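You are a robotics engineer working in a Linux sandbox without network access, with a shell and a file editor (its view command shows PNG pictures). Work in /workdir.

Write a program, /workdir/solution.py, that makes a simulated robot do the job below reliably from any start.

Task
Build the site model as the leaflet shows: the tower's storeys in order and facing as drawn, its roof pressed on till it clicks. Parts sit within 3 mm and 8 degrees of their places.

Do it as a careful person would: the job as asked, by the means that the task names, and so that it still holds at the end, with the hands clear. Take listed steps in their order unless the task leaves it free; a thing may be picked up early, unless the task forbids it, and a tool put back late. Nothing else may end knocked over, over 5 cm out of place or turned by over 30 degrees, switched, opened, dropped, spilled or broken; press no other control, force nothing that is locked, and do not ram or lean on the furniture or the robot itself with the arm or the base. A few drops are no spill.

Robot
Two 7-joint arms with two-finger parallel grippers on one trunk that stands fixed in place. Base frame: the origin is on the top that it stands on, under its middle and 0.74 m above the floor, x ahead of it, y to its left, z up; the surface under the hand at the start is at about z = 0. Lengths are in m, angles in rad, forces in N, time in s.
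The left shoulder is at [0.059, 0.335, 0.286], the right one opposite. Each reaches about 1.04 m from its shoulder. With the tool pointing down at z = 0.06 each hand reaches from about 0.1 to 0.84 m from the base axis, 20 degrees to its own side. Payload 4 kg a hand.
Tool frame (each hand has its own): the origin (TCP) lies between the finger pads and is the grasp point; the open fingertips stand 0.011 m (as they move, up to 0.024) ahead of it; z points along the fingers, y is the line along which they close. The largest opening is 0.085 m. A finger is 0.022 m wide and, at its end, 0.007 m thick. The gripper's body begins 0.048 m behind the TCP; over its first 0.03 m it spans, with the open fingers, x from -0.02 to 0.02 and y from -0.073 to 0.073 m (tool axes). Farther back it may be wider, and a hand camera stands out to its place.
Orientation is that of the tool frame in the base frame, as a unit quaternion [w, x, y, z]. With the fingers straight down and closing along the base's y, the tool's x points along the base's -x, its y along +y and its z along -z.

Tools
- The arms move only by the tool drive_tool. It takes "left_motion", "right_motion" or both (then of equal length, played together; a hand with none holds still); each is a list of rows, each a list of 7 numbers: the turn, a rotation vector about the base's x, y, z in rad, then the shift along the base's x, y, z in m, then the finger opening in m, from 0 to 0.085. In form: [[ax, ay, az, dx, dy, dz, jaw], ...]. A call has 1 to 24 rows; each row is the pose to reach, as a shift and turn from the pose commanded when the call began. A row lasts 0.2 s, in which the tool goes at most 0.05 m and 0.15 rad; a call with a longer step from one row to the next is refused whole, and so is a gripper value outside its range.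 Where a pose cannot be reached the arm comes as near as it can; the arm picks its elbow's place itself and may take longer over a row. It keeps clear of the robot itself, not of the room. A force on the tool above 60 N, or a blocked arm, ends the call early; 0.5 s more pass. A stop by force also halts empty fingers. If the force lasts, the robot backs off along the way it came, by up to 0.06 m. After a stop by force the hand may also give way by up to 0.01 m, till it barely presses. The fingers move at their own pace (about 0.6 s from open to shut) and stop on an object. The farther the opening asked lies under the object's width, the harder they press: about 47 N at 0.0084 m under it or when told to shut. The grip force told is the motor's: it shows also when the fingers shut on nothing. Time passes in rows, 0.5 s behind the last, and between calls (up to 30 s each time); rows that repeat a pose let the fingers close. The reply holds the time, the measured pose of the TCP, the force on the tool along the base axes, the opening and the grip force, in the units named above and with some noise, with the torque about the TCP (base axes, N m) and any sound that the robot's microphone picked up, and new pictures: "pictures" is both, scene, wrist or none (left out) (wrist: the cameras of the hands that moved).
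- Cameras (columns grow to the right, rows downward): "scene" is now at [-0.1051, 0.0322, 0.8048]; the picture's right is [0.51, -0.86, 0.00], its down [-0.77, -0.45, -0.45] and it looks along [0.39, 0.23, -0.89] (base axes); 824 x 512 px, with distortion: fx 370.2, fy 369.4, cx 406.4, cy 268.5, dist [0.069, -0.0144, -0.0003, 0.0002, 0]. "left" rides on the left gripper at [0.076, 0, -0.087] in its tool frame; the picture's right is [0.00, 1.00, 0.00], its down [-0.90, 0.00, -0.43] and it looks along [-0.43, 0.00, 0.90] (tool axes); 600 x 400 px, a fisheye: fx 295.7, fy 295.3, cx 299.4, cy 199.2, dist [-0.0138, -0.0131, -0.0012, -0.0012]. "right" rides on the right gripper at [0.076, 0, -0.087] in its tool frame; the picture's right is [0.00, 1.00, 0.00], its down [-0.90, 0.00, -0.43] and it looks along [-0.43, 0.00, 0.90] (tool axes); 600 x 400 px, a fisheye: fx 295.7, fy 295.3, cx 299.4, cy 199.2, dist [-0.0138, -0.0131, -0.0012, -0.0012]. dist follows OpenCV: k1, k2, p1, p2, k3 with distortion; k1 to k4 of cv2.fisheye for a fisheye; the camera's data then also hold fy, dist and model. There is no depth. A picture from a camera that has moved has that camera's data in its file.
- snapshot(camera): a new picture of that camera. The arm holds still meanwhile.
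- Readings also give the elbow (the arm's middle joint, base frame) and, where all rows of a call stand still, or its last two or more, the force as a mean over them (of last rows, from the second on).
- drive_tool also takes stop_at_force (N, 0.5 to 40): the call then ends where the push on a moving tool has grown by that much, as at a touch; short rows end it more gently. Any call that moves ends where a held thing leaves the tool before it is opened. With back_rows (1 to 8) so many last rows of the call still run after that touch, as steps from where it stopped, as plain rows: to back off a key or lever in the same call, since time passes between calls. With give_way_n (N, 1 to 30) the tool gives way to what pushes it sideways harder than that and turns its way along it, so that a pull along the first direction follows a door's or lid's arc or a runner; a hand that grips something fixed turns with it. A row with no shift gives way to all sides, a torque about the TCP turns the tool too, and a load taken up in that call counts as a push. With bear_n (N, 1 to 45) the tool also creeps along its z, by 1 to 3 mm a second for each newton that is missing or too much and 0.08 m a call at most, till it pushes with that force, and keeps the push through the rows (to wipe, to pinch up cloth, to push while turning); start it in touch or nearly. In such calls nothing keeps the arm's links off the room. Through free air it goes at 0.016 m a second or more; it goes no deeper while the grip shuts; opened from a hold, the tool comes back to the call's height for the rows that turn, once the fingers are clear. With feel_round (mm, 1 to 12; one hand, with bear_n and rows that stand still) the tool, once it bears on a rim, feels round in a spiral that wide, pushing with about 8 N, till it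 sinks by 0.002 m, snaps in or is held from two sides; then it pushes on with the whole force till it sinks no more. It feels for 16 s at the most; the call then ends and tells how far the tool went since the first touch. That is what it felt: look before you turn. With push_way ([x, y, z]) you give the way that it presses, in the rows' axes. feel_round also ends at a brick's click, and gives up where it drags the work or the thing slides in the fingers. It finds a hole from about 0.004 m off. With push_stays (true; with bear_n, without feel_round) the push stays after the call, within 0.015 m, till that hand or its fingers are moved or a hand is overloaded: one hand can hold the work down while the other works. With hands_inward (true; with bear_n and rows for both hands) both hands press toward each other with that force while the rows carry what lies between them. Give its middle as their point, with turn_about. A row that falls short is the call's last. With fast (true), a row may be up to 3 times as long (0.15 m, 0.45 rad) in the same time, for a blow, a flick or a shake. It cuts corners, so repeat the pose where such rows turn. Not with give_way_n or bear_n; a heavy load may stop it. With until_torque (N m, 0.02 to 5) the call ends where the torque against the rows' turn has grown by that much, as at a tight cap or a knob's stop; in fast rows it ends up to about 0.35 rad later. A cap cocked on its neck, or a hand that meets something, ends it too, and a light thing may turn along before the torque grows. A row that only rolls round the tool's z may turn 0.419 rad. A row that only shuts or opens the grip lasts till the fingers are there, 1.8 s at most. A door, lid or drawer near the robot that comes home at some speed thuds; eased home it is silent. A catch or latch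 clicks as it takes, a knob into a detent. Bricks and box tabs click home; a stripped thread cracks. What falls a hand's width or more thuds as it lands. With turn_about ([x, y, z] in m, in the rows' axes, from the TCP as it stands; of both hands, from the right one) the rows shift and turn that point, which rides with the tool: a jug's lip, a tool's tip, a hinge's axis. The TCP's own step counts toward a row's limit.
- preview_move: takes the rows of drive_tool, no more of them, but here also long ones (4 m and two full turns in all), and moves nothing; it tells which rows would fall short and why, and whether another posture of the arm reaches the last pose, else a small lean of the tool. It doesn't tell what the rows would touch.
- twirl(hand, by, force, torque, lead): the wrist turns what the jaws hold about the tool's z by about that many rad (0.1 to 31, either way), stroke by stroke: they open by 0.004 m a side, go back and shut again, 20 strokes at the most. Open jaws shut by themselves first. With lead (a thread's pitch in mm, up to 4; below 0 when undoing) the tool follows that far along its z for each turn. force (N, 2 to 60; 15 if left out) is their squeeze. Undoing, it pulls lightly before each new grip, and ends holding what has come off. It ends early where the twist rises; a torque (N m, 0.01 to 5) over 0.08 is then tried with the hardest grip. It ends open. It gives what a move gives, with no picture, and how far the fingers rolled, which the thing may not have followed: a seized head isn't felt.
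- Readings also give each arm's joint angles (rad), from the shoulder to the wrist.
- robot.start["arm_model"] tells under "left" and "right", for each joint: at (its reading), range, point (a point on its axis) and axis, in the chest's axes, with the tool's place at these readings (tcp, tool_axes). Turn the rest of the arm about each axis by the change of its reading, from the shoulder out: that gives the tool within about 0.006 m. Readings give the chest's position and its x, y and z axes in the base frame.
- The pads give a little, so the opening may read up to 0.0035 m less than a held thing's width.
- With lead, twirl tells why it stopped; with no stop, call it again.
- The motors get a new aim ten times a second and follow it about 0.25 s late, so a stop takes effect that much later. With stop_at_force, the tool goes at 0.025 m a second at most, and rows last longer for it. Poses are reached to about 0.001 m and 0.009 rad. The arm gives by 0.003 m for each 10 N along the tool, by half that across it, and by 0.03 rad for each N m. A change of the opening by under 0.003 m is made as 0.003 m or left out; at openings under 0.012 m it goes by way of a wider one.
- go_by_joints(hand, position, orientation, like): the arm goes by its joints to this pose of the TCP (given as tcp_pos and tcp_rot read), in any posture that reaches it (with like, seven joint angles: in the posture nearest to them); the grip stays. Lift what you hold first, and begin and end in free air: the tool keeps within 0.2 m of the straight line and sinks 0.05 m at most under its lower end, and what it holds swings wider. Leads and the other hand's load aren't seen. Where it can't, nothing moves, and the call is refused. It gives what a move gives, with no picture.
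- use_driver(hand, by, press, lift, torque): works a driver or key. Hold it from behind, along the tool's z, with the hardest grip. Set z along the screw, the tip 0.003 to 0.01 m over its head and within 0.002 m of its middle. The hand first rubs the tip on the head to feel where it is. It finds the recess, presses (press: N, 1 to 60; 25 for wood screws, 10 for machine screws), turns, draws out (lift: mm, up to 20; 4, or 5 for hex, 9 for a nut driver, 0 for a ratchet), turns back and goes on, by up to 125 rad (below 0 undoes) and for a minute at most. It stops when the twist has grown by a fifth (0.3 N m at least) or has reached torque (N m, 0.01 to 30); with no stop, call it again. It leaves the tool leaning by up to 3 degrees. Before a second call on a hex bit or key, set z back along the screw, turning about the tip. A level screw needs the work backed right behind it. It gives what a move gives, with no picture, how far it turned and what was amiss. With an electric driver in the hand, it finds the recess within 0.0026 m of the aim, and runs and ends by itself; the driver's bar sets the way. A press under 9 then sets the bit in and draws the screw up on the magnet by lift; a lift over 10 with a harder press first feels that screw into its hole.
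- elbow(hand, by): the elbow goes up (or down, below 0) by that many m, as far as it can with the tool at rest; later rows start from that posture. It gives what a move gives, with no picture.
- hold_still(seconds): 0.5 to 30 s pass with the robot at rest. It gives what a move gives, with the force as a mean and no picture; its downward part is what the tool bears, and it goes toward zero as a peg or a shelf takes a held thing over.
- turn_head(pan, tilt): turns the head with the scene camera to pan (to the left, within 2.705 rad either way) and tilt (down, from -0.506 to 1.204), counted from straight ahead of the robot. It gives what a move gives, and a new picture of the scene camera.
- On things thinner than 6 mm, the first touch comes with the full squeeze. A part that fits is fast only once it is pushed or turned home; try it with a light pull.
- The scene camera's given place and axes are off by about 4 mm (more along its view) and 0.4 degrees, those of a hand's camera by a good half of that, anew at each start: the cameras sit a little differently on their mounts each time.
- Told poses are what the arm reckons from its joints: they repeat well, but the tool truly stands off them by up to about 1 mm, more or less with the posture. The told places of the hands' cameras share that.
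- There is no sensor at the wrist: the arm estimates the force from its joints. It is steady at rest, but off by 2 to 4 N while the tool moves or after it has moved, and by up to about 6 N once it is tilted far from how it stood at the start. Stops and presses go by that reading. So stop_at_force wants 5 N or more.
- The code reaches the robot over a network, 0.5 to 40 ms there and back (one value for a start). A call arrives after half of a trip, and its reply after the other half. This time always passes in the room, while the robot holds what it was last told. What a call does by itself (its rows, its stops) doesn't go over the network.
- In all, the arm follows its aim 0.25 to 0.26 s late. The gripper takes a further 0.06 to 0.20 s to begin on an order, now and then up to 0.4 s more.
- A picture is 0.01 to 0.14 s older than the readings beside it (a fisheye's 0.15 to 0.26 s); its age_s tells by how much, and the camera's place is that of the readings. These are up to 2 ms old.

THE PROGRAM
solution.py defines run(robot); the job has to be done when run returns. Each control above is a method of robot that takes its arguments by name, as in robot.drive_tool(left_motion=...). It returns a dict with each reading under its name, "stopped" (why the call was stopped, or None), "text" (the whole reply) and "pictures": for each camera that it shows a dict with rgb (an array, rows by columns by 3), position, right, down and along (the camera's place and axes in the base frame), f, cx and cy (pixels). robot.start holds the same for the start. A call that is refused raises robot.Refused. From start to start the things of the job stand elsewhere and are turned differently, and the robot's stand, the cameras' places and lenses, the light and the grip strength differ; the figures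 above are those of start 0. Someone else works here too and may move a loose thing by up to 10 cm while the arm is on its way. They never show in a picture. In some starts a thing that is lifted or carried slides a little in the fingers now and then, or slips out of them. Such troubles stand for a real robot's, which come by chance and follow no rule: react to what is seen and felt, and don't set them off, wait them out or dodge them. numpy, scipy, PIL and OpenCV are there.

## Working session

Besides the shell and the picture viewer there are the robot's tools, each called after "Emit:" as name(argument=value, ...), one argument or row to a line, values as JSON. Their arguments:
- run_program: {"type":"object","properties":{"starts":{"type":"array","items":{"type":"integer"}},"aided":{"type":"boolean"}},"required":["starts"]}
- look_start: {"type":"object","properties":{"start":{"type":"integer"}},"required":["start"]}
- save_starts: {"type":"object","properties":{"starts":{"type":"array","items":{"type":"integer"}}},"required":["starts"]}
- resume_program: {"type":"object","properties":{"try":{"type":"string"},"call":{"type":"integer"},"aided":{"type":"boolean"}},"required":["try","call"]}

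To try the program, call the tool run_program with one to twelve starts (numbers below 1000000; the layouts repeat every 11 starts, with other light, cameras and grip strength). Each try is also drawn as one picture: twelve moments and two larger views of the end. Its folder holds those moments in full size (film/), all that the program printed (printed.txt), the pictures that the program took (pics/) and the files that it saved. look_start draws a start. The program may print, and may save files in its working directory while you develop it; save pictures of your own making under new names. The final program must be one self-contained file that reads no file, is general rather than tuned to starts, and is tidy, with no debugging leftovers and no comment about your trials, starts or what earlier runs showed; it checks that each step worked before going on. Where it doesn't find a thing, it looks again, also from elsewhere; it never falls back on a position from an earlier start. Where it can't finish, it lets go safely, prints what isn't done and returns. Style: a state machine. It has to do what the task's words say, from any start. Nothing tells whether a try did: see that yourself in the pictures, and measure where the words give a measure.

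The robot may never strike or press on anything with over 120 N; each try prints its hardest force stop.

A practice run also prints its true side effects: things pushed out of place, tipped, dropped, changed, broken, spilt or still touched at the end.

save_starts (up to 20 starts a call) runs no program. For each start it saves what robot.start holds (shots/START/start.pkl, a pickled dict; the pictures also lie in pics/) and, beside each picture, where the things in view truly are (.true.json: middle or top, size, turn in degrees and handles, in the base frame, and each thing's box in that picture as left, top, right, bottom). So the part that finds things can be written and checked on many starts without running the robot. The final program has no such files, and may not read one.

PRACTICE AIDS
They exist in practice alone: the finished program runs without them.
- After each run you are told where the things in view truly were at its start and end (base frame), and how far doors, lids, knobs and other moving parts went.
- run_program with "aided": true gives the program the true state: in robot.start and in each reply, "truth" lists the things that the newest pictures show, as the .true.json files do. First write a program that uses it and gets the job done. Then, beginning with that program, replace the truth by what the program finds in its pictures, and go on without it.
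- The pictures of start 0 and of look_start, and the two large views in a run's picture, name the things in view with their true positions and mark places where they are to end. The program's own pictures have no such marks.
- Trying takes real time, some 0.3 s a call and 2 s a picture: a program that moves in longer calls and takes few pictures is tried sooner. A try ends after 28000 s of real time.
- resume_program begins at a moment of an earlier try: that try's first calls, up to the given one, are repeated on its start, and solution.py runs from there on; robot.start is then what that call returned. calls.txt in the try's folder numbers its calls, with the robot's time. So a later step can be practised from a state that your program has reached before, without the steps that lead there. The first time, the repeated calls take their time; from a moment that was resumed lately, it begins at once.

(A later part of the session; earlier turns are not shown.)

View /workdir/v/a.png

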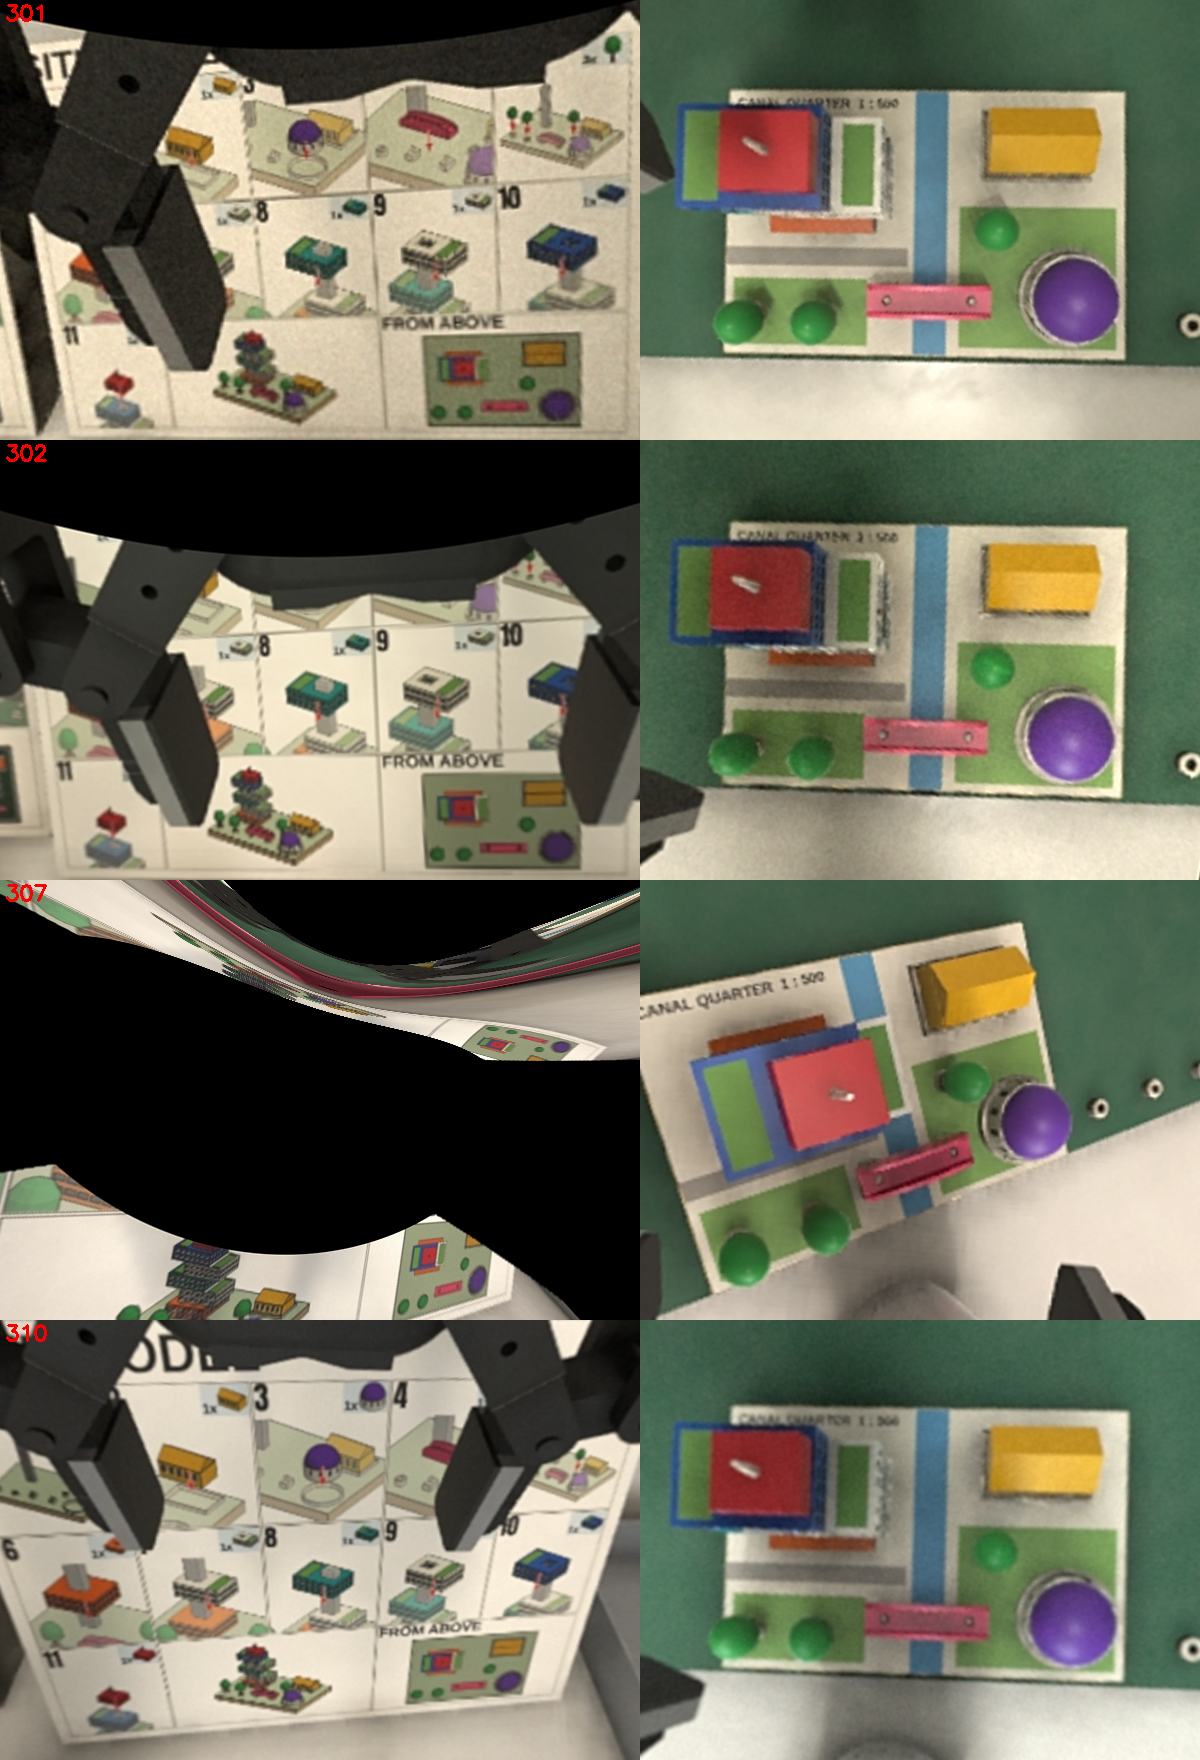

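Emit:
run_program(
  starts=[51001,51002,51003,51004,51005,51006,51007,51008,51009,51010,51011],
  aided=false,
)

```text
start 51001: the program ran to its end; ended at 439 s after 279 calls; force stops 0; side effects: none; picture: runs/043_start51001/film.png
truly, at the start (base frame, m): orange storey block middle [0.457, 0.38, 0.018], turned 124.0 degrees; white storey block middle [0.125, 0.468, 0.011], turned -71.0 degrees; teal storey block middle [0.264, 0.583, 0.019], turned -154.0 degrees; white storey block middle [0.342, 0.473, 0.019], turned -136.0 degrees; blue storey block middle [0.434, 0.538, 0.019], turned 44.0 degrees; market hall middle [0.417, 0.181, 0.027], turned -100.0 degrees; planetarium dome middle [0.254, -0.046, 0.026], turned -96.0 degrees; foot bridge middle [0.431, 0.085, 0.017], turned 126.0 degrees; model tree middle [0.233, 0.035, 0.032], turned 153.0 degrees; model tree middle [0.125, 0.259, 0.024], turned 124.0 degrees; model tree middle [0.166, 0.201, 0.024], turned -96.0 degrees; tower roof middle [0.38, 0.637, 0.024], turned 115.0 degrees; control board leaflet middle [0.622, 0.525, 0.133], turned -90.0 degrees; site model leaflet middle [0.585, 0.081, 0.133], turned -90.0 degrees; site plate middle [0.286, 0.3, 0.077], turned -90.0 degrees; model kit board middle [0.323, 0.3, 0.009], turned -90.0 degrees
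truly, at the end (base frame, m): orange storey block middle [0.308, 0.357, 0.04], turned -90.0 degrees; white storey block middle [0.308, 0.346, 0.106], turned -90.0 degrees; teal storey block middle [0.308, 0.368, 0.084], turned 90.0 degrees; white storey block middle [0.308, 0.346, 0.062], turned -90.0 degrees; blue storey block middle [0.308, 0.368, 0.128], turned 90.0 degrees; market hall middle [0.332, 0.234, 0.048], turned -90.0 degrees; planetarium dome middle [0.243, 0.216, 0.05], turned -180.0 degrees; foot bridge middle [0.241, 0.296, 0.048], turned 90.0 degrees; model tree middle [0.229, 0.4, 0.053], turned 32.0 degrees; model tree middle [0.281, 0.26, 0.053], turned 160.0 degrees; model tree middle [0.23, 0.357, 0.053], turned 173.0 degrees; tower roof middle [0.308, 0.357, 0.157], turned -90.0 degrees
grip: the part slipped out of the fingers
The model is built.

start 51002: the program ran to its end; ended at 515 s after 315 calls; force stops 0; side effects: none; picture: runs/043_start51002/film.png
truly, at the start (base frame, m): orange storey block middle [0.411, 0.321, 0.019], turned 178.0 degrees; white storey block middle [0.095, 0.485, 0.011], turned 22.0 degrees; teal storey block middle [0.11, 0.414, 0.011], turned 4.0 degrees; white storey block middle [0.41, 0.469, 0.019], turned -163.0 degrees; blue storey block middle [0.317, 0.642, 0.017], turned 68.0 degrees; market hall middle [0.434, 0.25, 0.027], turned 172.0 degrees; planetarium dome middle [0.457, -0.009, 0.027], turned -17.0 degrees; foot bridge middle [0.43, 0.153, 0.017], turned 56.0 degrees; model tree middle [0.163, 0.359, 0.024], turned 122.0 degrees; model tree middle [0.142, 0.254, 0.024], turned -74.0 degrees; model tree middle [0.188, 0.065, 0.024], turned 13.0 degrees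; tower roof middle [0.42, 0.562, 0.025], turned -152.0 degrees; control board leaflet middle [0.622, 0.525, 0.133], turned -90.0 degrees; site model leaflet middle [0.622, 0.075, 0.133], turned -90.0 degrees; site plate middle [0.286, 0.3, 0.077], turned -90.0 degrees; model kit board middle [0.323, 0.3, 0.009], turned -90.0 degrees
truly, at the end (base frame, m): orange storey block middle [0.308, 0.357, 0.04], turned -90.0 degrees; white storey block middle [0.308, 0.346, 0.106], turned -90.0 degrees; teal storey block middle [0.308, 0.368, 0.084], turned 90.0 degrees; white storey block middle [0.308, 0.346, 0.062], turned -91.0 degrees; blue storey block middle [0.308, 0.368, 0.128], turned 90.0 degrees; market hall middle [0.332, 0.234, 0.048], turned 90.0 degrees; planetarium dome middle [0.243, 0.216, 0.05], turned 90.0 degrees; foot bridge middle [0.241, 0.296, 0.048], turned 90.0 degrees; model tree middle [0.23, 0.358, 0.053], turned 76.0 degrees; model tree middle [0.282, 0.26, 0.053], turned -43.0 degrees; model tree middle [0.23, 0.401, 0.053], turned -102.0 degrees; tower roof middle [0.308, 0.357, 0.157], turned 90.0 degrees
The model is built.

start 51003: the program ran to its end; ended at 469 s after 293 calls; force stops 0; side effects: none; picture: runs/043_start51003/film.png
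truly, at the start (base frame, m): orange storey block middle [0.441, 0.32, 0.019], turned 178.0 degrees; white storey block middle [0.19, 0.561, 0.018], turned -122.0 degrees; teal storey block middle [0.216, 0.454, 0.019], turned 2.0 degrees; white storey block middle [0.299, 0.481, 0.019], turned -90.0 degrees; blue storey block middle [0.436, 0.569, 0.019], turned 111.0 degrees; market hall middle [0.455, 0.15, 0.025], turned -116.0 degrees; planetarium dome middle [0.426, 0.054, 0.029], turned -146.0 degrees; foot bridge middle [0.423, 0.239, 0.017], turned -111.0 degrees; model tree middle [0.124, 0.269, 0.024], turned -84.0 degrees; model tree middle [0.122, 0.155, 0.024], turned -6.0 degrees; model tree middle [0.038, 0.204, 0.024], turned -57.0 degrees; tower roof middle [0.363, 0.625, 0.025], turned 25.0 degrees; control board leaflet middle [0.622, 0.525, 0.133], turned -90.0 degrees; site model leaflet middle [0.617, 0.083, 0.133], turned -89.0 degrees; site plate middle [0.286, 0.3, 0.077], turned -90.0 degrees; model kit board middle [0.323, 0.3, 0.009], turned -90.0 degrees
truly, at the end (base frame, m): orange storey block middle [0.308, 0.357, 0.04], turned -90.0 degrees; white storey block middle [0.309, 0.346, 0.106], turned -90.0 degrees; teal storey block middle [0.308, 0.368, 0.084], turned 90.0 degrees; white storey block middle [0.308, 0.346, 0.062], turned -90.0 degrees; blue storey block middle [0.308, 0.368, 0.128], turned 90.0 degrees; market hall middle [0.332, 0.234, 0.048], turned 90.0 degrees; planetarium dome middle [0.243, 0.216, 0.05], turned -150.0 degrees; foot bridge middle [0.242, 0.296, 0.048], turned -90.0 degrees; model tree middle [0.23, 0.358, 0.053], turned -129.0 degrees; model tree middle [0.23, 0.4, 0.053], turned -106.0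 degrees; model tree middle [0.282, 0.26, 0.053], turned -27.0 degrees; tower roof middle [0.308, 0.357, 0.157], turned -90.0 degrees
The model is built.

start 51004: the program ran to its end; ended at 580 s after 353 calls; force stops 0; side effects: none; picture: runs/043_start51004/film.png
truly, at the start (base frame, m): orange storey block middle [0.43, -0.103, 0.019], turned -92.0 degrees; white storey block middle [0.044, -0.187, 0.011], turned 14.0 degrees; teal storey block middle [0.238, -0.057, 0.019], turned -88.0 degrees; white storey block middle [0.466, -0.175, 0.016], turned -13.0 degrees; blue storey block middle [0.323, -0.049, 0.019], turned 71.0 degrees; market hall middle [0.478, -0.372, 0.019], turned 88.0 degrees; planetarium dome middle [0.354, -0.622, 0.029], turned -109.0 degrees; foot bridge middle [0.414, -0.46, 0.017], turned -156.0 degrees; model tree middle [0.14, -0.312, 0.024], turned -12.0 degrees; model tree middle [0.201, -0.493, 0.032], turned 177.0 degrees; model tree middle [0.277, -0.575, 0.032], turned 73.0 degrees; tower roof middle [0.406, 0.01, 0.025], turned 107.0 degrees; control board leaflet middle [0.622, -0.075, 0.133], turned -90.0 degrees; site model leaflet middle [0.618, -0.557, 0.133], turned -89.0 degrees
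truly, at the end (base frame, m): orange storey block middle [0.309, -0.243, 0.04], turned 90.0 degrees; white storey block middle [0.309, -0.254, 0.106], turned -90.0 degrees; white storey block middle [0.309, -0.254, 0.062], turned -90.0 degrees; blue storey block middle [0.309, -0.232, 0.128], turned 90.0 degrees; market hall middle [0.332, -0.366, 0.048], turned 90.0 degrees; planetarium dome middle [0.243, -0.384, 0.05], turned -152.0 degrees; foot bridge middle [0.242, -0.304, 0.048], turned 89.0 degrees; model tree middle [0.282, -0.34, 0.053], turned 113.0 degrees; model tree middle [0.231, -0.241, 0.053], turned -121.0 degrees; model tree middle [0.231, -0.201, 0.053], turned 57.0 degrees; tower roof middle [0.309, -0.243, 0.157], turned 90.0 degrees
carry_over: the part slipped out of the fingers
The model is built.

start 51005: the program ran to its end; ended at 500 s after 299 calls; force stops 0; side effects: none; picture: runs/043_start51005/film.png
truly, at the start (base frame, m): orange storey block middle [0.388, -0.082, 0.019], turned -73.0 degrees; white storey block middle [0.118, -0.213, 0.011], turned -83.0 degrees; teal storey block middle [0.227, -0.119, 0.019], turned -90.0 degrees; white storey block middle [0.466, -0.207, 0.016], turned -69.0 degrees; blue storey block middle [0.302, -0.039, 0.019], turned 173.0 degrees; market hall middle [0.359, -0.512, 0.027], turned 155.0 degrees; planetarium dome middle [0.285, -0.601, 0.029], turned -47.0 degrees; foot bridge middle [0.447, -0.405, 0.017], turned 98.0 degrees; model tree middle [0.117, -0.394, 0.024], turned -21.0 degrees; model tree middle [0.15, -0.323, 0.024], turned 111.0 degrees; model tree middle [0.269, -0.52, 0.032], turned 107.0 degrees; tower roof middle [0.401, 0.006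, 0.025], turned 100.0 degrees; site model leaflet middle [0.615, -0.547, 0.133], turned -89.0 degrees; control board leaflet middle [0.622, -0.075, 0.133], turned -90.0 degrees; site plate middle [0.286, -0.3, 0.077], turned -90.0 degrees; model kit board middle [0.323, -0.3, 0.009], turned -90.0 degrees
truly, at the end (base frame, m): orange storey block middle [0.308, -0.243, 0.04], turned 90.0 degrees; white storey block middle [0.308, -0.254, 0.106], turned -90.0 degrees; teal storey block middle [0.308, -0.233, 0.084], turned 90.0 degrees; white storey block middle [0.308, -0.255, 0.062], turned -90.0 degrees; blue storey block middle [0.308, -0.232, 0.128], turned 90.0 degrees; market hall middle [0.332, -0.367, 0.048], turned -90.0 degrees; planetarium dome middle [0.243, -0.385, 0.05], turned -90.0 degrees; foot bridge middle [0.241, -0.304, 0.048], turned 90.0 degrees; model tree middle [0.23, -0.2, 0.053], turned 109.0 degrees; model tree middle [0.282, -0.34, 0.053], turned -124.0 degrees; model tree middle [0.231, -0.242, 0.053], turned 150.0 degrees; tower roof middle [0.308, -0.243, 0.157], turned 90.0 degrees
grip: the part slipped out of the fingers
The model is built.

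start 51006: the program ran to its end; ended at 511 s after 307 calls; force stops 0; side effects: none; picture: runs/043_start51006/film.png
truly, at the start (base frame, m): orange storey block middle [0.371, -0.177, 0.019], turned -149.0 degrees; white storey block middle [0.089, -0.189, 0.011], turned 123.0 degrees; teal storey block middle [0.036, -0.115, 0.011], turned -179.0 degrees; white storey block middle [0.384, -0.28, 0.019], turned -65.0 degrees; blue storey block middle [0.222, -0.036, 0.019], turned 27.0 degrees; market hall middle [0.262, -0.548, 0.027], turned 124.0 degrees; planetarium dome middle [0.235, -0.693, 0.026], turned 17.0 degrees; foot bridge middle [0.406, -0.544, 0.015], turned -9.0 degrees; model tree middle [0.107, -0.262, 0.024], turned 100.0 degrees; model tree middle [0.196, -0.552, 0.032], turned -135.0 degrees; model tree middle [0.212, -0.624, 0.032], turned 170.0 degrees; tower roof middle [0.317, -0.028, 0.025], turned -123.0 degrees; control board leaflet middle [0.572, -0.125, 0.133], turned -90.0 degrees; drop off tray middle [0.458, 0.27, 0.03], turned -90.0 degrees
truly, at the end (base frame, m): orange storey block middle [0.258, -0.293, 0.04], turned 90.0 degrees; white storey block middle [0.258, -0.304, 0.106], turned -90.0 degrees; teal storey block middle [0.258, -0.283, 0.084], turned 90.0 degrees; white storey block middle [0.258, -0.305, 0.062], turned -90.0 degrees; blue storey block middle [0.258, -0.282, 0.128], turned 90.0 degrees; market hall middle [0.282, -0.416, 0.048], turned 90.0 degrees; planetarium dome middle [0.193, -0.435, 0.05], turned -61.0 degrees; foot bridge middle [0.191, -0.355, 0.048], turned -90.0 degrees; model tree middle [0.232, -0.39, 0.053], turned 89.0 degrees; model tree middle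 [0.18, -0.25, 0.053], turned -74.0 degrees; model tree middle [0.181, -0.292, 0.053], turned -140.0 degrees; tower roof middle [0.258, -0.293, 0.157], turned -90.0 degrees; drop off tray middle [0.458, 0.27, 0.03], turned -90.0 degrees
The model is built.

start 51007: the program ran to its end; ended at 495 s after 304 calls; force stops 0; side effects: none; picture: runs/043_start51007/film.png
truly, at the start (base frame, m): orange storey block middle [0.454, 0.495, 0.018], turned -25.0 degrees; white storey block middle [0.038, 0.484, 0.011], turned 36.0 degrees; teal storey block middle [0.14, 0.466, 0.011], turned -33.0 degrees; white storey block middle [0.292, 0.484, 0.019], turned 8.0 degrees; blue storey block middle [0.358, 0.645, 0.017], turned -61.0 degrees; market hall middle [0.419, 0.177, 0.027], turned 14.0 degrees; planetarium dome middle [0.181, -0.014, 0.026], turned -174.0 degrees; foot bridge middle [0.414, 0.329, 0.017], turned -85.0 degrees; model tree middle [0.218, 0.095, 0.032], turned -82.0 degrees; model tree middle [0.111, 0.169, 0.024], turned 159.0 degrees; model tree middle [0.158, 0.088, 0.024], turned 121.0 degrees; tower roof middle [0.229, 0.621, 0.025], turned 172.0 degrees; site model leaflet middle [0.602, 0.044, 0.133], turned -88.0 degrees; control board leaflet middle [0.622, 0.525, 0.133], turned -90.0 degrees; site plate middle [0.286, 0.3, 0.077], turned -90.0 degrees; model kit board middle [0.323, 0.3, 0.009], turned -90.0 degrees
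truly, at the end (base frame, m): orange storey block middle [0.308, 0.357, 0.04], turned 90.0 degrees; white storey block middle [0.308, 0.346, 0.106], turned -91.0 degrees; teal storey block middle [0.308, 0.368, 0.084], turned 90.0 degrees; white storey block middle [0.308, 0.346, 0.062], turned -90.0 degrees; blue storey block middle [0.308, 0.368, 0.128], turned 90.0 degrees; market hall middle [0.332, 0.234, 0.048], turned -90.0 degrees; planetarium dome middle [0.243, 0.216, 0.05], turned 150.0 degrees; foot bridge middle [0.241, 0.296, 0.048], turned -90.0 degrees; model tree middle [0.23, 0.401, 0.053], turned 117.0 degrees; model tree middle [0.281, 0.26, 0.053], turned -171.0 degrees; model tree middle [0.23, 0.358, 0.053], turned 15.0 degrees; tower roof middle [0.308, 0.357, 0.157], turned 90.0 degrees
carry_over: the part slipped out of the fingers
The model is built.

start 51008: the program ran to its end; ended at 697 s after 297 calls; force stops 0; side effects: none; picture: runs/043_start51008/film.png
truly, at the start (base frame, m): orange storey block middle [0.446, 0.342, 0.019], turned 109.0 degrees; white storey block middle [0.191, 0.508, 0.018], turned -79.0 degrees; teal storey block middle [0.07, 0.437, 0.011], turned -29.0 degrees; white storey block middle [0.369, 0.511, 0.019], turned 45.0 degrees; blue storey block middle [0.273, 0.623, 0.019], turned 136.0 degrees; market hall middle [0.471, 0.235, 0.023], turned -12.0 degrees; planetarium dome middle [0.42, -0.044, 0.026], turned -154.0 degrees; foot bridge middle [0.457, 0.11, 0.015], turned -37.0 degrees; model tree middle [0.236, 0.034, 0.032], turned -139.0 degrees; model tree middle [0.115, 0.259, 0.024], turned 105.0 degrees; model tree middle [0.153, 0.178, 0.024], turned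 4.0 degrees; tower roof middle [0.436, 0.639, 0.023], turned 133.0 degrees; site model leaflet middle [0.622, 0.075, 0.133], turned -90.0 degrees; site plate middle [0.286, 0.3, 0.077], turned -90.0 degrees; model kit board middle [0.323, 0.3, 0.009], turned -90.0 degrees
truly, at the end (base frame, m): orange storey block middle [0.446, 0.342, 0.019], turned 109.0 degrees; white storey block middle [0.191, 0.508, 0.017], turned -79.0 degrees; teal storey block middle [0.07, 0.437, 0.011], turned -29.0 degrees; white storey block middle [0.369, 0.511, 0.019], turned 45.0 degrees; blue storey block middle [0.273, 0.623, 0.019], turned 136.0 degrees; market hall middle [0.332, 0.234, 0.048], turned 90.0 degrees; planetarium dome middle [0.243, 0.216, 0.05], turned 120.0 degrees; foot bridge middle [0.241, 0.296, 0.048], turned 90.0 degrees; model tree middle [0.236, 0.38, 0.041], turned 95.0 degrees; model tree middle [0.23, 0.358, 0.053], turned 76.0 degrees; model tree middle [0.23, 0.401, 0.053], turned -134.0 degrees; tower roof middle [0.436, 0.64, 0.023], turned 133.0 degrees
the green part is not at its place
align: the part cannot be put down as it is held now
nudge: there is no way to take the tree
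nudge: there is no way to take the tree
nudge: there is no way to take the tree
nudge: there is no way to take the tree
nudge: there is no way to take the tree
nudge: there is no way to take the tree
nudge: there is no way to take the tree
nudge: there is no way to take the tree
nudge: there is no way to take the tree
nudge: there is no way to take the tree
Not done: tree, orange storey, white storey, teal storey, white storey, blue storey, roof

start 51009: the program ran to its end; ended at 589 s after 343 calls; force stops 0; side effects: none; picture: runs/043_start51009/film.png
truly, at the start (base frame, m): orange storey block middle [0.329, -0.168, 0.019], turned -90.0 degrees; white storey block middle [0.23, -0.145, 0.019], turned -47.0 degrees; teal storey block middle [0.01, -0.168, 0.011], turned 127.0 degrees; white storey block middle [0.406, -0.159, 0.017], turned 71.0 degrees; blue storey block middle [0.374, -0.035, 0.019], turned -90.0 degrees; market hall middle [0.376, -0.316, 0.027], turned 3.0 degrees; planetarium dome middle [0.356, -0.636, 0.029], turned -162.0 degrees; foot bridge middle [0.387, -0.392, 0.017], turned 28.0 degrees; model tree middle [0.062, -0.494, 0.024], turned 102.0 degrees; model tree middle [0.17, -0.589, 0.032], turned 141.0 degrees; model tree middle [-0.02, -0.429, 0.024], turned 134.0 degrees; tower roof middle [0.183, -0.002, 0.021], turned -94.0 degrees; site model leaflet middle [0.559, -0.599, 0.133], turned -86.0 degrees; control board leaflet middle [0.572, -0.125, 0.133], turned -90.0 degrees; model kit board middle [0.273, -0.35, 0.009], turned -90.0 degrees; site plate middle [0.236, -0.35, 0.077], turned -90.0 degrees
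truly, at the end (base frame, m): orange storey block middle [0.258, -0.293, 0.04], turned -90.0 degrees; white storey block middle [0.258, -0.304, 0.062], turned -90.0 degrees; teal storey block middle [0.258, -0.282, 0.084], turned 90.0 degrees; white storey block middle [0.258, -0.304, 0.106], turned -90.0 degrees; blue storey block middle [0.258, -0.283, 0.128], turned 90.0 degrees; market hall middle [0.282, -0.416, 0.048], turned -90.0 degrees; planetarium dome middle [0.193, -0.435, 0.05], turned -150.0 degrees; foot bridge middle [0.191, -0.355, 0.048], turned -90.0 degrees; model tree middle [0.18, -0.25, 0.053], turned -138.0 degrees; model tree middle [0.18, -0.292, 0.053], turned -10.0 degrees; model tree middle [0.232, -0.39, 0.053], turned -116.0 degrees; tower roof middle [0.258, -0.293, 0.157], turned 90.0 degrees; drop off tray middle [0.458, 0.27, 0.03], turned -90.0 degrees
the orange part is not where it was
grip: the part is not between the fingers
The model is built.

start 51010: the program ran to its end; ended at 555 s after 330 calls; force stops 0; side effects: none; picture: runs/043_start51010/film.png
truly, at the start (base frame, m): orange storey block middle [0.466, -0.235, 0.016], turned 94.0 degrees; white storey block middle [0.247, -0.12, 0.019], turned 61.0 degrees; teal storey block middle [0.073, -0.155, 0.011], turned 89.0 degrees; white storey block middle [0.477, -0.317, 0.011], turned 78.0 degrees; blue storey block middle [0.202, 0.038, 0.017], turned 79.0 degrees; market hall middle [0.459, -0.421, 0.025], turned -139.0 degrees; planetarium dome middle [0.182, -0.639, 0.025], turned -158.0 degrees; foot bridge middle [0.349, -0.497, 0.017], turned -74.0 degrees; model tree middle [0.074, -0.407, 0.024], turned 118.0 degrees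; model tree middle [0.118, -0.218, 0.024], turned 131.0 degrees; model tree middle [0.248, -0.474, 0.032], turned 157.0 degrees; tower roof middle [0.421, -0.018, 0.025], turned -120.0 degrees; site model leaflet middle [0.624, -0.519, 0.133], turned -90.0 degrees; control board leaflet middle [0.622, -0.075, 0.133], turned -90.0 degrees; site plate middle [0.286, -0.3, 0.077], turned -90.0 degrees; model kit board middle [0.323, -0.3, 0.009], turned -90.0 degrees
truly, at the end (base frame, m): orange storey block middle [0.308, -0.243, 0.04], turned -90.0 degrees; white storey block middle [0.308, -0.254, 0.062], turned -90.0 degrees; teal storey block middle [0.308, -0.232, 0.084], turned 90.0 degrees; white storey block middle [0.308, -0.254, 0.106], turned -90.0 degrees; blue storey block middle [0.308, -0.233, 0.128], turned 90.0 degrees; market hall middle [0.332, -0.366, 0.048], turned 90.0 degrees; planetarium dome middle [0.243, -0.385, 0.05], turned 150.0 degrees; foot bridge middle [0.241, -0.304, 0.048], turned -90.0 degrees; model tree middle [0.23, -0.2, 0.053], turned -116.0 degrees; model tree middle [0.281, -0.341, 0.053], turned 167.0 degrees; model tree middle [0.231, -0.242, 0.053], turned -157.0 degrees; tower roof middle [0.308, -0.243, 0.157], turned 90.0 degrees
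The model is built.

start 51011: the program ran to its end; ended at 536 s after 337 calls; force stops 0; side effects: none; picture: runs/043_start51011/film.png
truly, at the start (base frame, m): orange storey block middle [0.422, -0.05, 0.019], turned -33.0 degrees; white storey block middle [0.04, -0.117, 0.011], turned -36.0 degrees; teal storey block middle [0.251, -0.006, 0.019], turned 107.0 degrees; white storey block middle [0.44, -0.128, 0.019], turned 2.0 degrees; blue storey block middle [0.463, 0.041, 0.017], turned 126.0 degrees; market hall middle [0.46, -0.269, 0.025], turned 139.0 degrees; planetarium dome middle [0.369, -0.495, 0.029], turned -19.0 degrees; foot bridge middle [0.452, -0.406, 0.016], turned 1.0 degrees; model tree middle [0.118, -0.444, 0.024], turned -146.0 degrees; model tree middle [0.153, -0.24, 0.024], turned -130.0 degrees; model tree middle [0.251, -0.471, 0.032], turned 13.0 degrees; tower roof middle [0.412, 0.14, 0.022], turned 178.0 degrees; control board leaflet middle [0.622, 0.025, 0.133], turned -90.0 degrees; site model leaflet middle [0.622, -0.425, 0.133], turned -90.0 degrees; site plate middle [0.286, -0.2, 0.077], turned -90.0 degrees; model kit board middle [0.323, -0.2, 0.009], turned -90.0 degrees
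truly, at the end (base frame, m): orange storey block middle [0.308, -0.143, 0.04], turned -90.0 degrees; white storey block middle [0.308, -0.154, 0.106], turned -90.0 degrees; teal storey block middle [0.308, -0.132, 0.084], turned 90.0 degrees; white storey block middle [0.308, -0.154, 0.062], turned -90.0 degrees; blue storey block middle [0.308, -0.132, 0.128], turned 90.0 degrees; market hall middle [0.332, -0.266, 0.048], turned -90.0 degrees; planetarium dome middle [0.243, -0.285, 0.05], turned -60.0 degrees; foot bridge middle [0.241, -0.204, 0.048], turned -90.0 degrees; model tree middle [0.23, -0.142, 0.053], turned 9.0 degrees; model tree middle [0.23, -0.1, 0.053], turned -130.0 degrees; model tree middle [0.282, -0.24, 0.053], turned 47.0 degrees; tower roof middle [0.308, -0.143, 0.157], turned -90.0 degrees
grip: the part slipped out of the fingers
grip: the part slipped out of the fingers
carry_over: the part slipped out of the fingers
The model is built.
```

```bash
cd /workdir; cat runs/043_start51008/calls.txt | sed -n 95,215p | awk '{printf "%s:%s:%s  ", $1,$2,substr($4,1,5)} END {print ""}'; ls runs/043_start51008/pics | grep png | tr '\n' ' '; sed -n 1,200p src/g_arm.py | head -5; cat src/j_drive.py
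```

```text
95:163.0:snaps  96:164.7:drive  97:166.2:drive  98:169.6:drive  99:172.5:drive  100:172.5:snaps  101:174.0:drive  102:174.0:snaps  103:175.1:drive  104:176.6:drive  105:178.2:drive  106:179.1:drive  107:179.1:snaps  108:180.2:drive  109:181.8:drive  110:183.5:drive  111:200.7:drive  112:201.7:drive  113:201.7:snaps  114:203.3:drive  115:203.4:snaps  116:205.1:drive  117:205.1:snaps  118:206.6:drive  119:206.6:snaps  120:208.4:drive  121:210.0:drive  122:211.6:drive  123:224.7:drive  124:225.4:drive  125:226.5:drive  126:228.2:drive  127:228.2:snaps  128:232.7:drive  129:236.2:drive  130:236.2:snaps  131:237.6:elbow  132:239.9:drive  133:242.3:drive  134:242.3:snaps  135:253.3:drive  136:253.3:snaps  137:254.4:drive  138:256.7:drive  139:256.7:snaps  140:258.1:drive  141:259.6:drive  142:262.4:drive  143:265.1:drive  144:265.1:snaps  145:266.8:drive  146:266.8:snaps  147:268.8:drive  148:270.1:elbow  149:273.3:drive  150:276.2:drive  151:276.2:snaps  152:277.6:drive  153:279.7:drive  154:280.8:drive  155:282.5:drive  156:282.5:snaps  157:291.7:drive  158:291.8:snaps  159:292.9:drive  160:295.2:drive  161:295.2:snaps  162:296.6:drive  163:298.1:drive  164:301.4:drive  165:304.3:drive  166:304.3:snaps  167:306.2:drive  168:306.2:snaps  169:307.3:drive  170:309.0:drive  171:310.7:drive  172:311.6:drive  173:312.7:drive  174:314.4:drive  175:314.4:snaps  176:321.1:drive  177:321.1:snaps  178:322.2:drive  179:324.5:drive  180:324.6:snaps  181:325.9:drive  182:327.5:drive  183:330.9:drive  184:330.9:snaps  185:333.0:drive  186:333.0:snaps  187:334.6:drive  188:336.7:drive  189:337.6:drive  190:338.8:drive  191:340.5:drive  192:340.5:snaps  193:346.7:drive  194:348.8:drive  195:348.8:snaps  196:352.6:drive  197:353.7:elbow  198:357.1:drive  199:357.1:snaps  200:371.4:drive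  201:372.6:elbow  202:374.1:drive  203:374.2:snaps  204:380.9:drive  205:383.4:drive  206:383.4:snaps  207:386.6:drive  208:389.3:drive  209:389.3:snaps  210:403.4:drive  211:404.9:drive  212:404.9:snaps  213:411.7:drive  214:414.2:drive  215:414.2:snaps  
000_left.png 000_right.png 000_scene.png 010_left.png 012_left.png 016_left.png 019_left.png 021_left.png 024_left.png 026_left.png 030_left.png 033_left.png 036_left.png 044_left.png 046_left.png 052_left.png 055_left.png 058_left.png 064_left.png 067_left.png 073_left.png 082_right.png 084_right.png 087_right.png 092_right.png 095_right.png 101_right.png 104_right.png 106_right.png 112_right.png 115_right.png 118_right.png 124_right.png 126_right.png 132_right.png 139_right.png 141_right.png 143_right.png 145_right.png 155_right.png 158_right.png 163_right.png 166_right.png 169_right.png 174_right.png 177_right.png 182_right.png 188_right.png 190_right.png 193_right.png 199_right.png 201_right.png 209_right.png 211_right.png 214_right.png 218_right.png 221_right.png 227_right.png 230_right.png 235_right.png 240_right.png 243_right.png 246_right.png 250_right.png 253_right.png 256_right.png 260_right.png 263_right.png 266_right.png 270_right.png 273_right.png 277_right.png 281_right.png 284_right.png 288_right.png 292_right.png 295_right.png 298_right.png 302_right.png 305_right.png 309_right.png 313_right.png 316_right.png 319_right.png 323_right.png 326_right.png 329_right.png 333_right.png 336_right.png 340_right.png 

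# ------------------------------------------------------------------ the arm

class Chain:


# ------------------------------------------------------------------ driving an arm

class Trouble(Exception):
    """A step did not go as planned."""


class Slipped(Trouble):
    """The part has left the fingers."""


class HeldUp(Trouble):
    """An arm did not get to the end of its way."""


class Arm:
    """One arm with its hand and camera. Moves are given as poses of the tool in the base frame.

    The joints move in small steps, so the tool stands a little off its aim, differently after each call.
    Rows are therefore counted from base, the mean of what the last short moves have shown.
    """

    def __init__(self, robot, name):
        self.robot, self.name, self.reading = robot, name, robot.start
        self.chain = Chain(robot.start['arm_model'][name], np.array(robot.start['chest position']))
        self.jaw = min(self.opening, WIDEST)
        self.mount, self.calibrated = np.eye(4), False
        self.held, self.shunned, self.snapped = None, [], False
        self.base, self.samples = self.tool, 1

    def read(self, what):
        return self.reading[f'{self.name}_{what}']

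    @property
    def tool(self):
        return frame(self.read('tcp_pos'), Rotation.from_quat(np.roll(self.read('tcp_rot'), -1)).as_matrix())

    @property
    def angles(self):
        return np.array(self.read('joint angles'))

    @property
    def opening(self):
        return self.read('opening')

    def holds(self, width):
        """Whether the fingers press on something of about that width."""
        return -4 * MM < self.opening - width < 3 * MM and self.read('grip_force') > 5

    def off(self, pose):
        """How far the TCP is from a pose."""
        return np.linalg.norm((pose - self.tool)[:3, 3])

    def view(self, picture):
        return View(picture, self.mount, (hand_shape(min(self.opening, WIDEST)), self.tool))

    def look(self):
        return self.view(self.robot.snapshot(camera=self.name)['pictures'][self.name])

    def play(self, poses, **options):
        """One call of drive_tool through the poses. Tells why it stopped early, if it did."""
        rows = [[*map(float, np.roll(difference(pose, self.base), 3)), float(self.jaw)] for pose in poses]
        short = self.off(poses[-1]) < 0.03
        self.reading = self.robot.drive_tool(**{f'{self.name}_motion': rows}, **options)
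        stopped = self.reading['stopped']
        self.samples = min(self.samples + 1, 4) if short and not stopped and self.off(poses[-1]) < 1.5 * MM else 1
        self.base = nudged(poses[-1], difference(self.tool, poses[-1]) / self.samples)
        self.snapped |= any(sound in str(self.reading.get('heard')) for sound in ('snap', 'click'))
        if self.held and stopped and 'left the tool' in stopped:
            raise Slipped('the part slipped out of the fingers')
        return stopped

    def rows(self, legs, step):
        """The legs of a way, cut into rows no longer than step, with a pause at each corner."""
        rows, last = [], self.tool
        for leg in legs:
            leg = np.concatenate([line(a, b, step / 4) for a, b in zip([last, *leg], leg)])
            count = len(rows)
            for pose, following in zip(leg, leg[1:]):
                change = difference(following, last)
                if np.linalg.norm(change[:3]) > step or np.linalg.norm(change[3:]) > 0.14:
                    rows.append(pose)
                    last = pose
            last = leg[-1]
            rows += [last] * (1 + (len(rows) > count))
        return rows

    def follow(self, legs, step=0.04):
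        """Move through free air along the legs, each a row of poses, and come to rest."""
        rows = self.rows(legs, step) + [legs[-1][-1]]
        for k, batch in enumerate(batches(rows, 16)):
            if k:
                self.raise_elbow()
            stopped = self.play([*self.rows([batch[:1]], step)[:-1], *batch])
            miss = difference(batch[-1], self.tool)
            if stopped or np.linalg.norm(miss[:3]) > 8 * MM or np.linalg.norm(miss[3:]) > 4 * DEG:
                raise HeldUp(f'the {self.name} arm did not get through ({stopped or "it fell short"})')

    def retrace(self, legs):
        """Go back to the start of a way, from wherever on it the tool stands."""
        gaps = [np.linalg.norm((leg - self.tool) * (1, 1, 1, 4), axis=(1, 2)) for leg in legs]
        last = np.argmin([gap.min() for gap in gaps])
        passed = [*legs[:last], legs[last][:np.argmin(gaps[last]) + 1]]
        self.follow([leg[::-1] for leg in reversed(passed)], 0.03)

    def go(self, goal, step=0.02):
        self.follow([goal[None]], step)

    def rise(self, height):
        """Straight up, as far as the arm can."""
        if height > 0:
            self.play(line(self.tool, shifted(self.tool, Z * height), 0.012))

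    def feel(self, goal, force, step=0.005):
        """Move straight to the goal, but stop at a touch and ease off. Tells whether it touched."""
        way = line(self.tool, goal, max(step, self.off(goal) / 21))[1:]
        if self.play(way[-24:], stop_at_force=force):
            return True
        pressing = self.off(goal) > 2 * MM
        if pressing:
            self.play([shifted(self.tool, np.clip((self.tool - goal)[:3, 3], -6 * MM, 6 * MM))] * 2)
        return pressing

    def raise_elbow(self):
        """The elbow wanders as the arm moves: bring it back up, where the plans have it."""
        planned = self.chain.solve(self.tool[None])[0][0]
        if abs(self.angles[2]) > 0.35 and planned[1] * np.sign(self.angles[1]) > 0.12:
            self.reading = self.robot.elbow(hand=self.name, by=0.3)
            self.base, self.samples = self.tool, 1

    def unwind(self):
        """Go up, and from there by the joints into a posture that lies well within their ranges."""
        self.rise(min(0.36 - self.tool[2, 3], 0.27))
        goal = frame(self.chain.foot + (0.3, 0, 0.45), turn(X * np.pi))
        self.reading = self.robot.go_by_joints(
            hand=self.name, position=goal[:3, 3].tolist(), like=self.chain.solve(goal[None])[0][0].tolist(),
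            orientation=np.roll(Rotation.from_matrix(goal[:3, :3]).as_quat(), 1).tolist())
        self.base, self.samples = self.tool, 1

    def set_jaw(self, opening):
        self.jaw = float(np.clip(opening, 0, WIDEST))
        self.play([self.base] * 2)
```

View /workdir/runs/043_start51008/film.png

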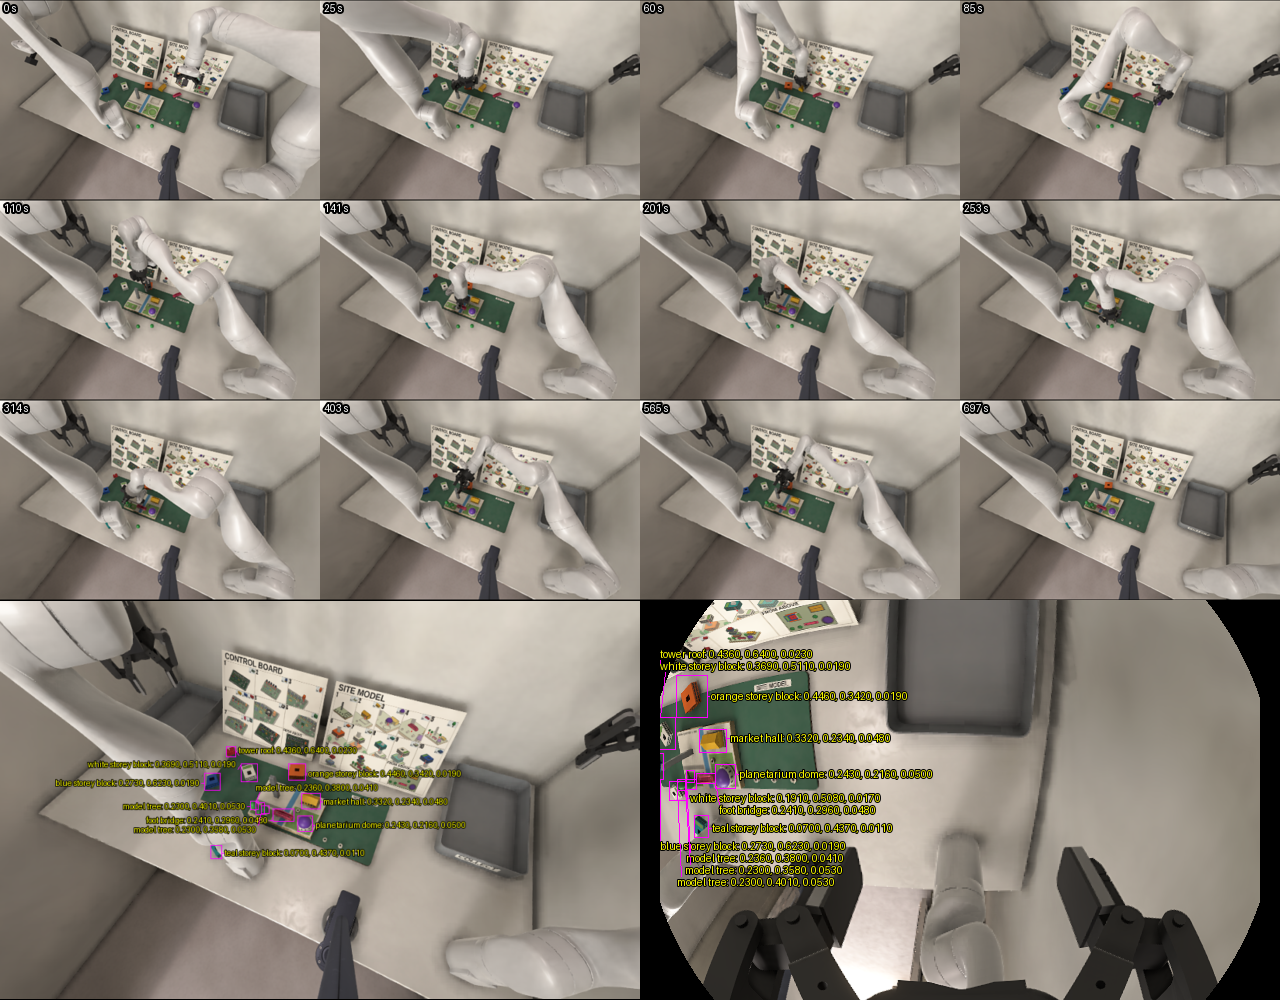

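```bash
cd /workdir && cat > /tmp/d.py <<'E'
import cv2,numpy as np,sys,glob
d=sys.argv[1]; ims=[]
for n in sys.argv[2:]:
    f=glob.glob(f'{d}/pics/{n}_*.png')[0]; im=cv2.imread(f)[20:330,130:470]
    im=np.clip(255*(im/np.percentile(im,99)).clip(0,1)**0.75,0,255).astype('u1')
    cv2.putText(im,n,(3,15),0,.55,(0,255,255),2); ims.append(im)
while len(ims)%4: ims.append(ims[0]*0)
cv2.imwrite('v/a.png',np.vstack([np.hstack(ims[k:k+4]) for k in range(0,len(ims),4)]))
E
python3 /tmp/d.py runs/043_start51008 115 118 124 126 132 139 141 143 145 155 158 163 166 169 174 177; cp v/a.png v/b.png; python3 /tmp/d.py runs/043_start51008 182 188 190 193 199 201 209 211 214 218 221 227 230 235 240 243
```

```text
(no output)
```

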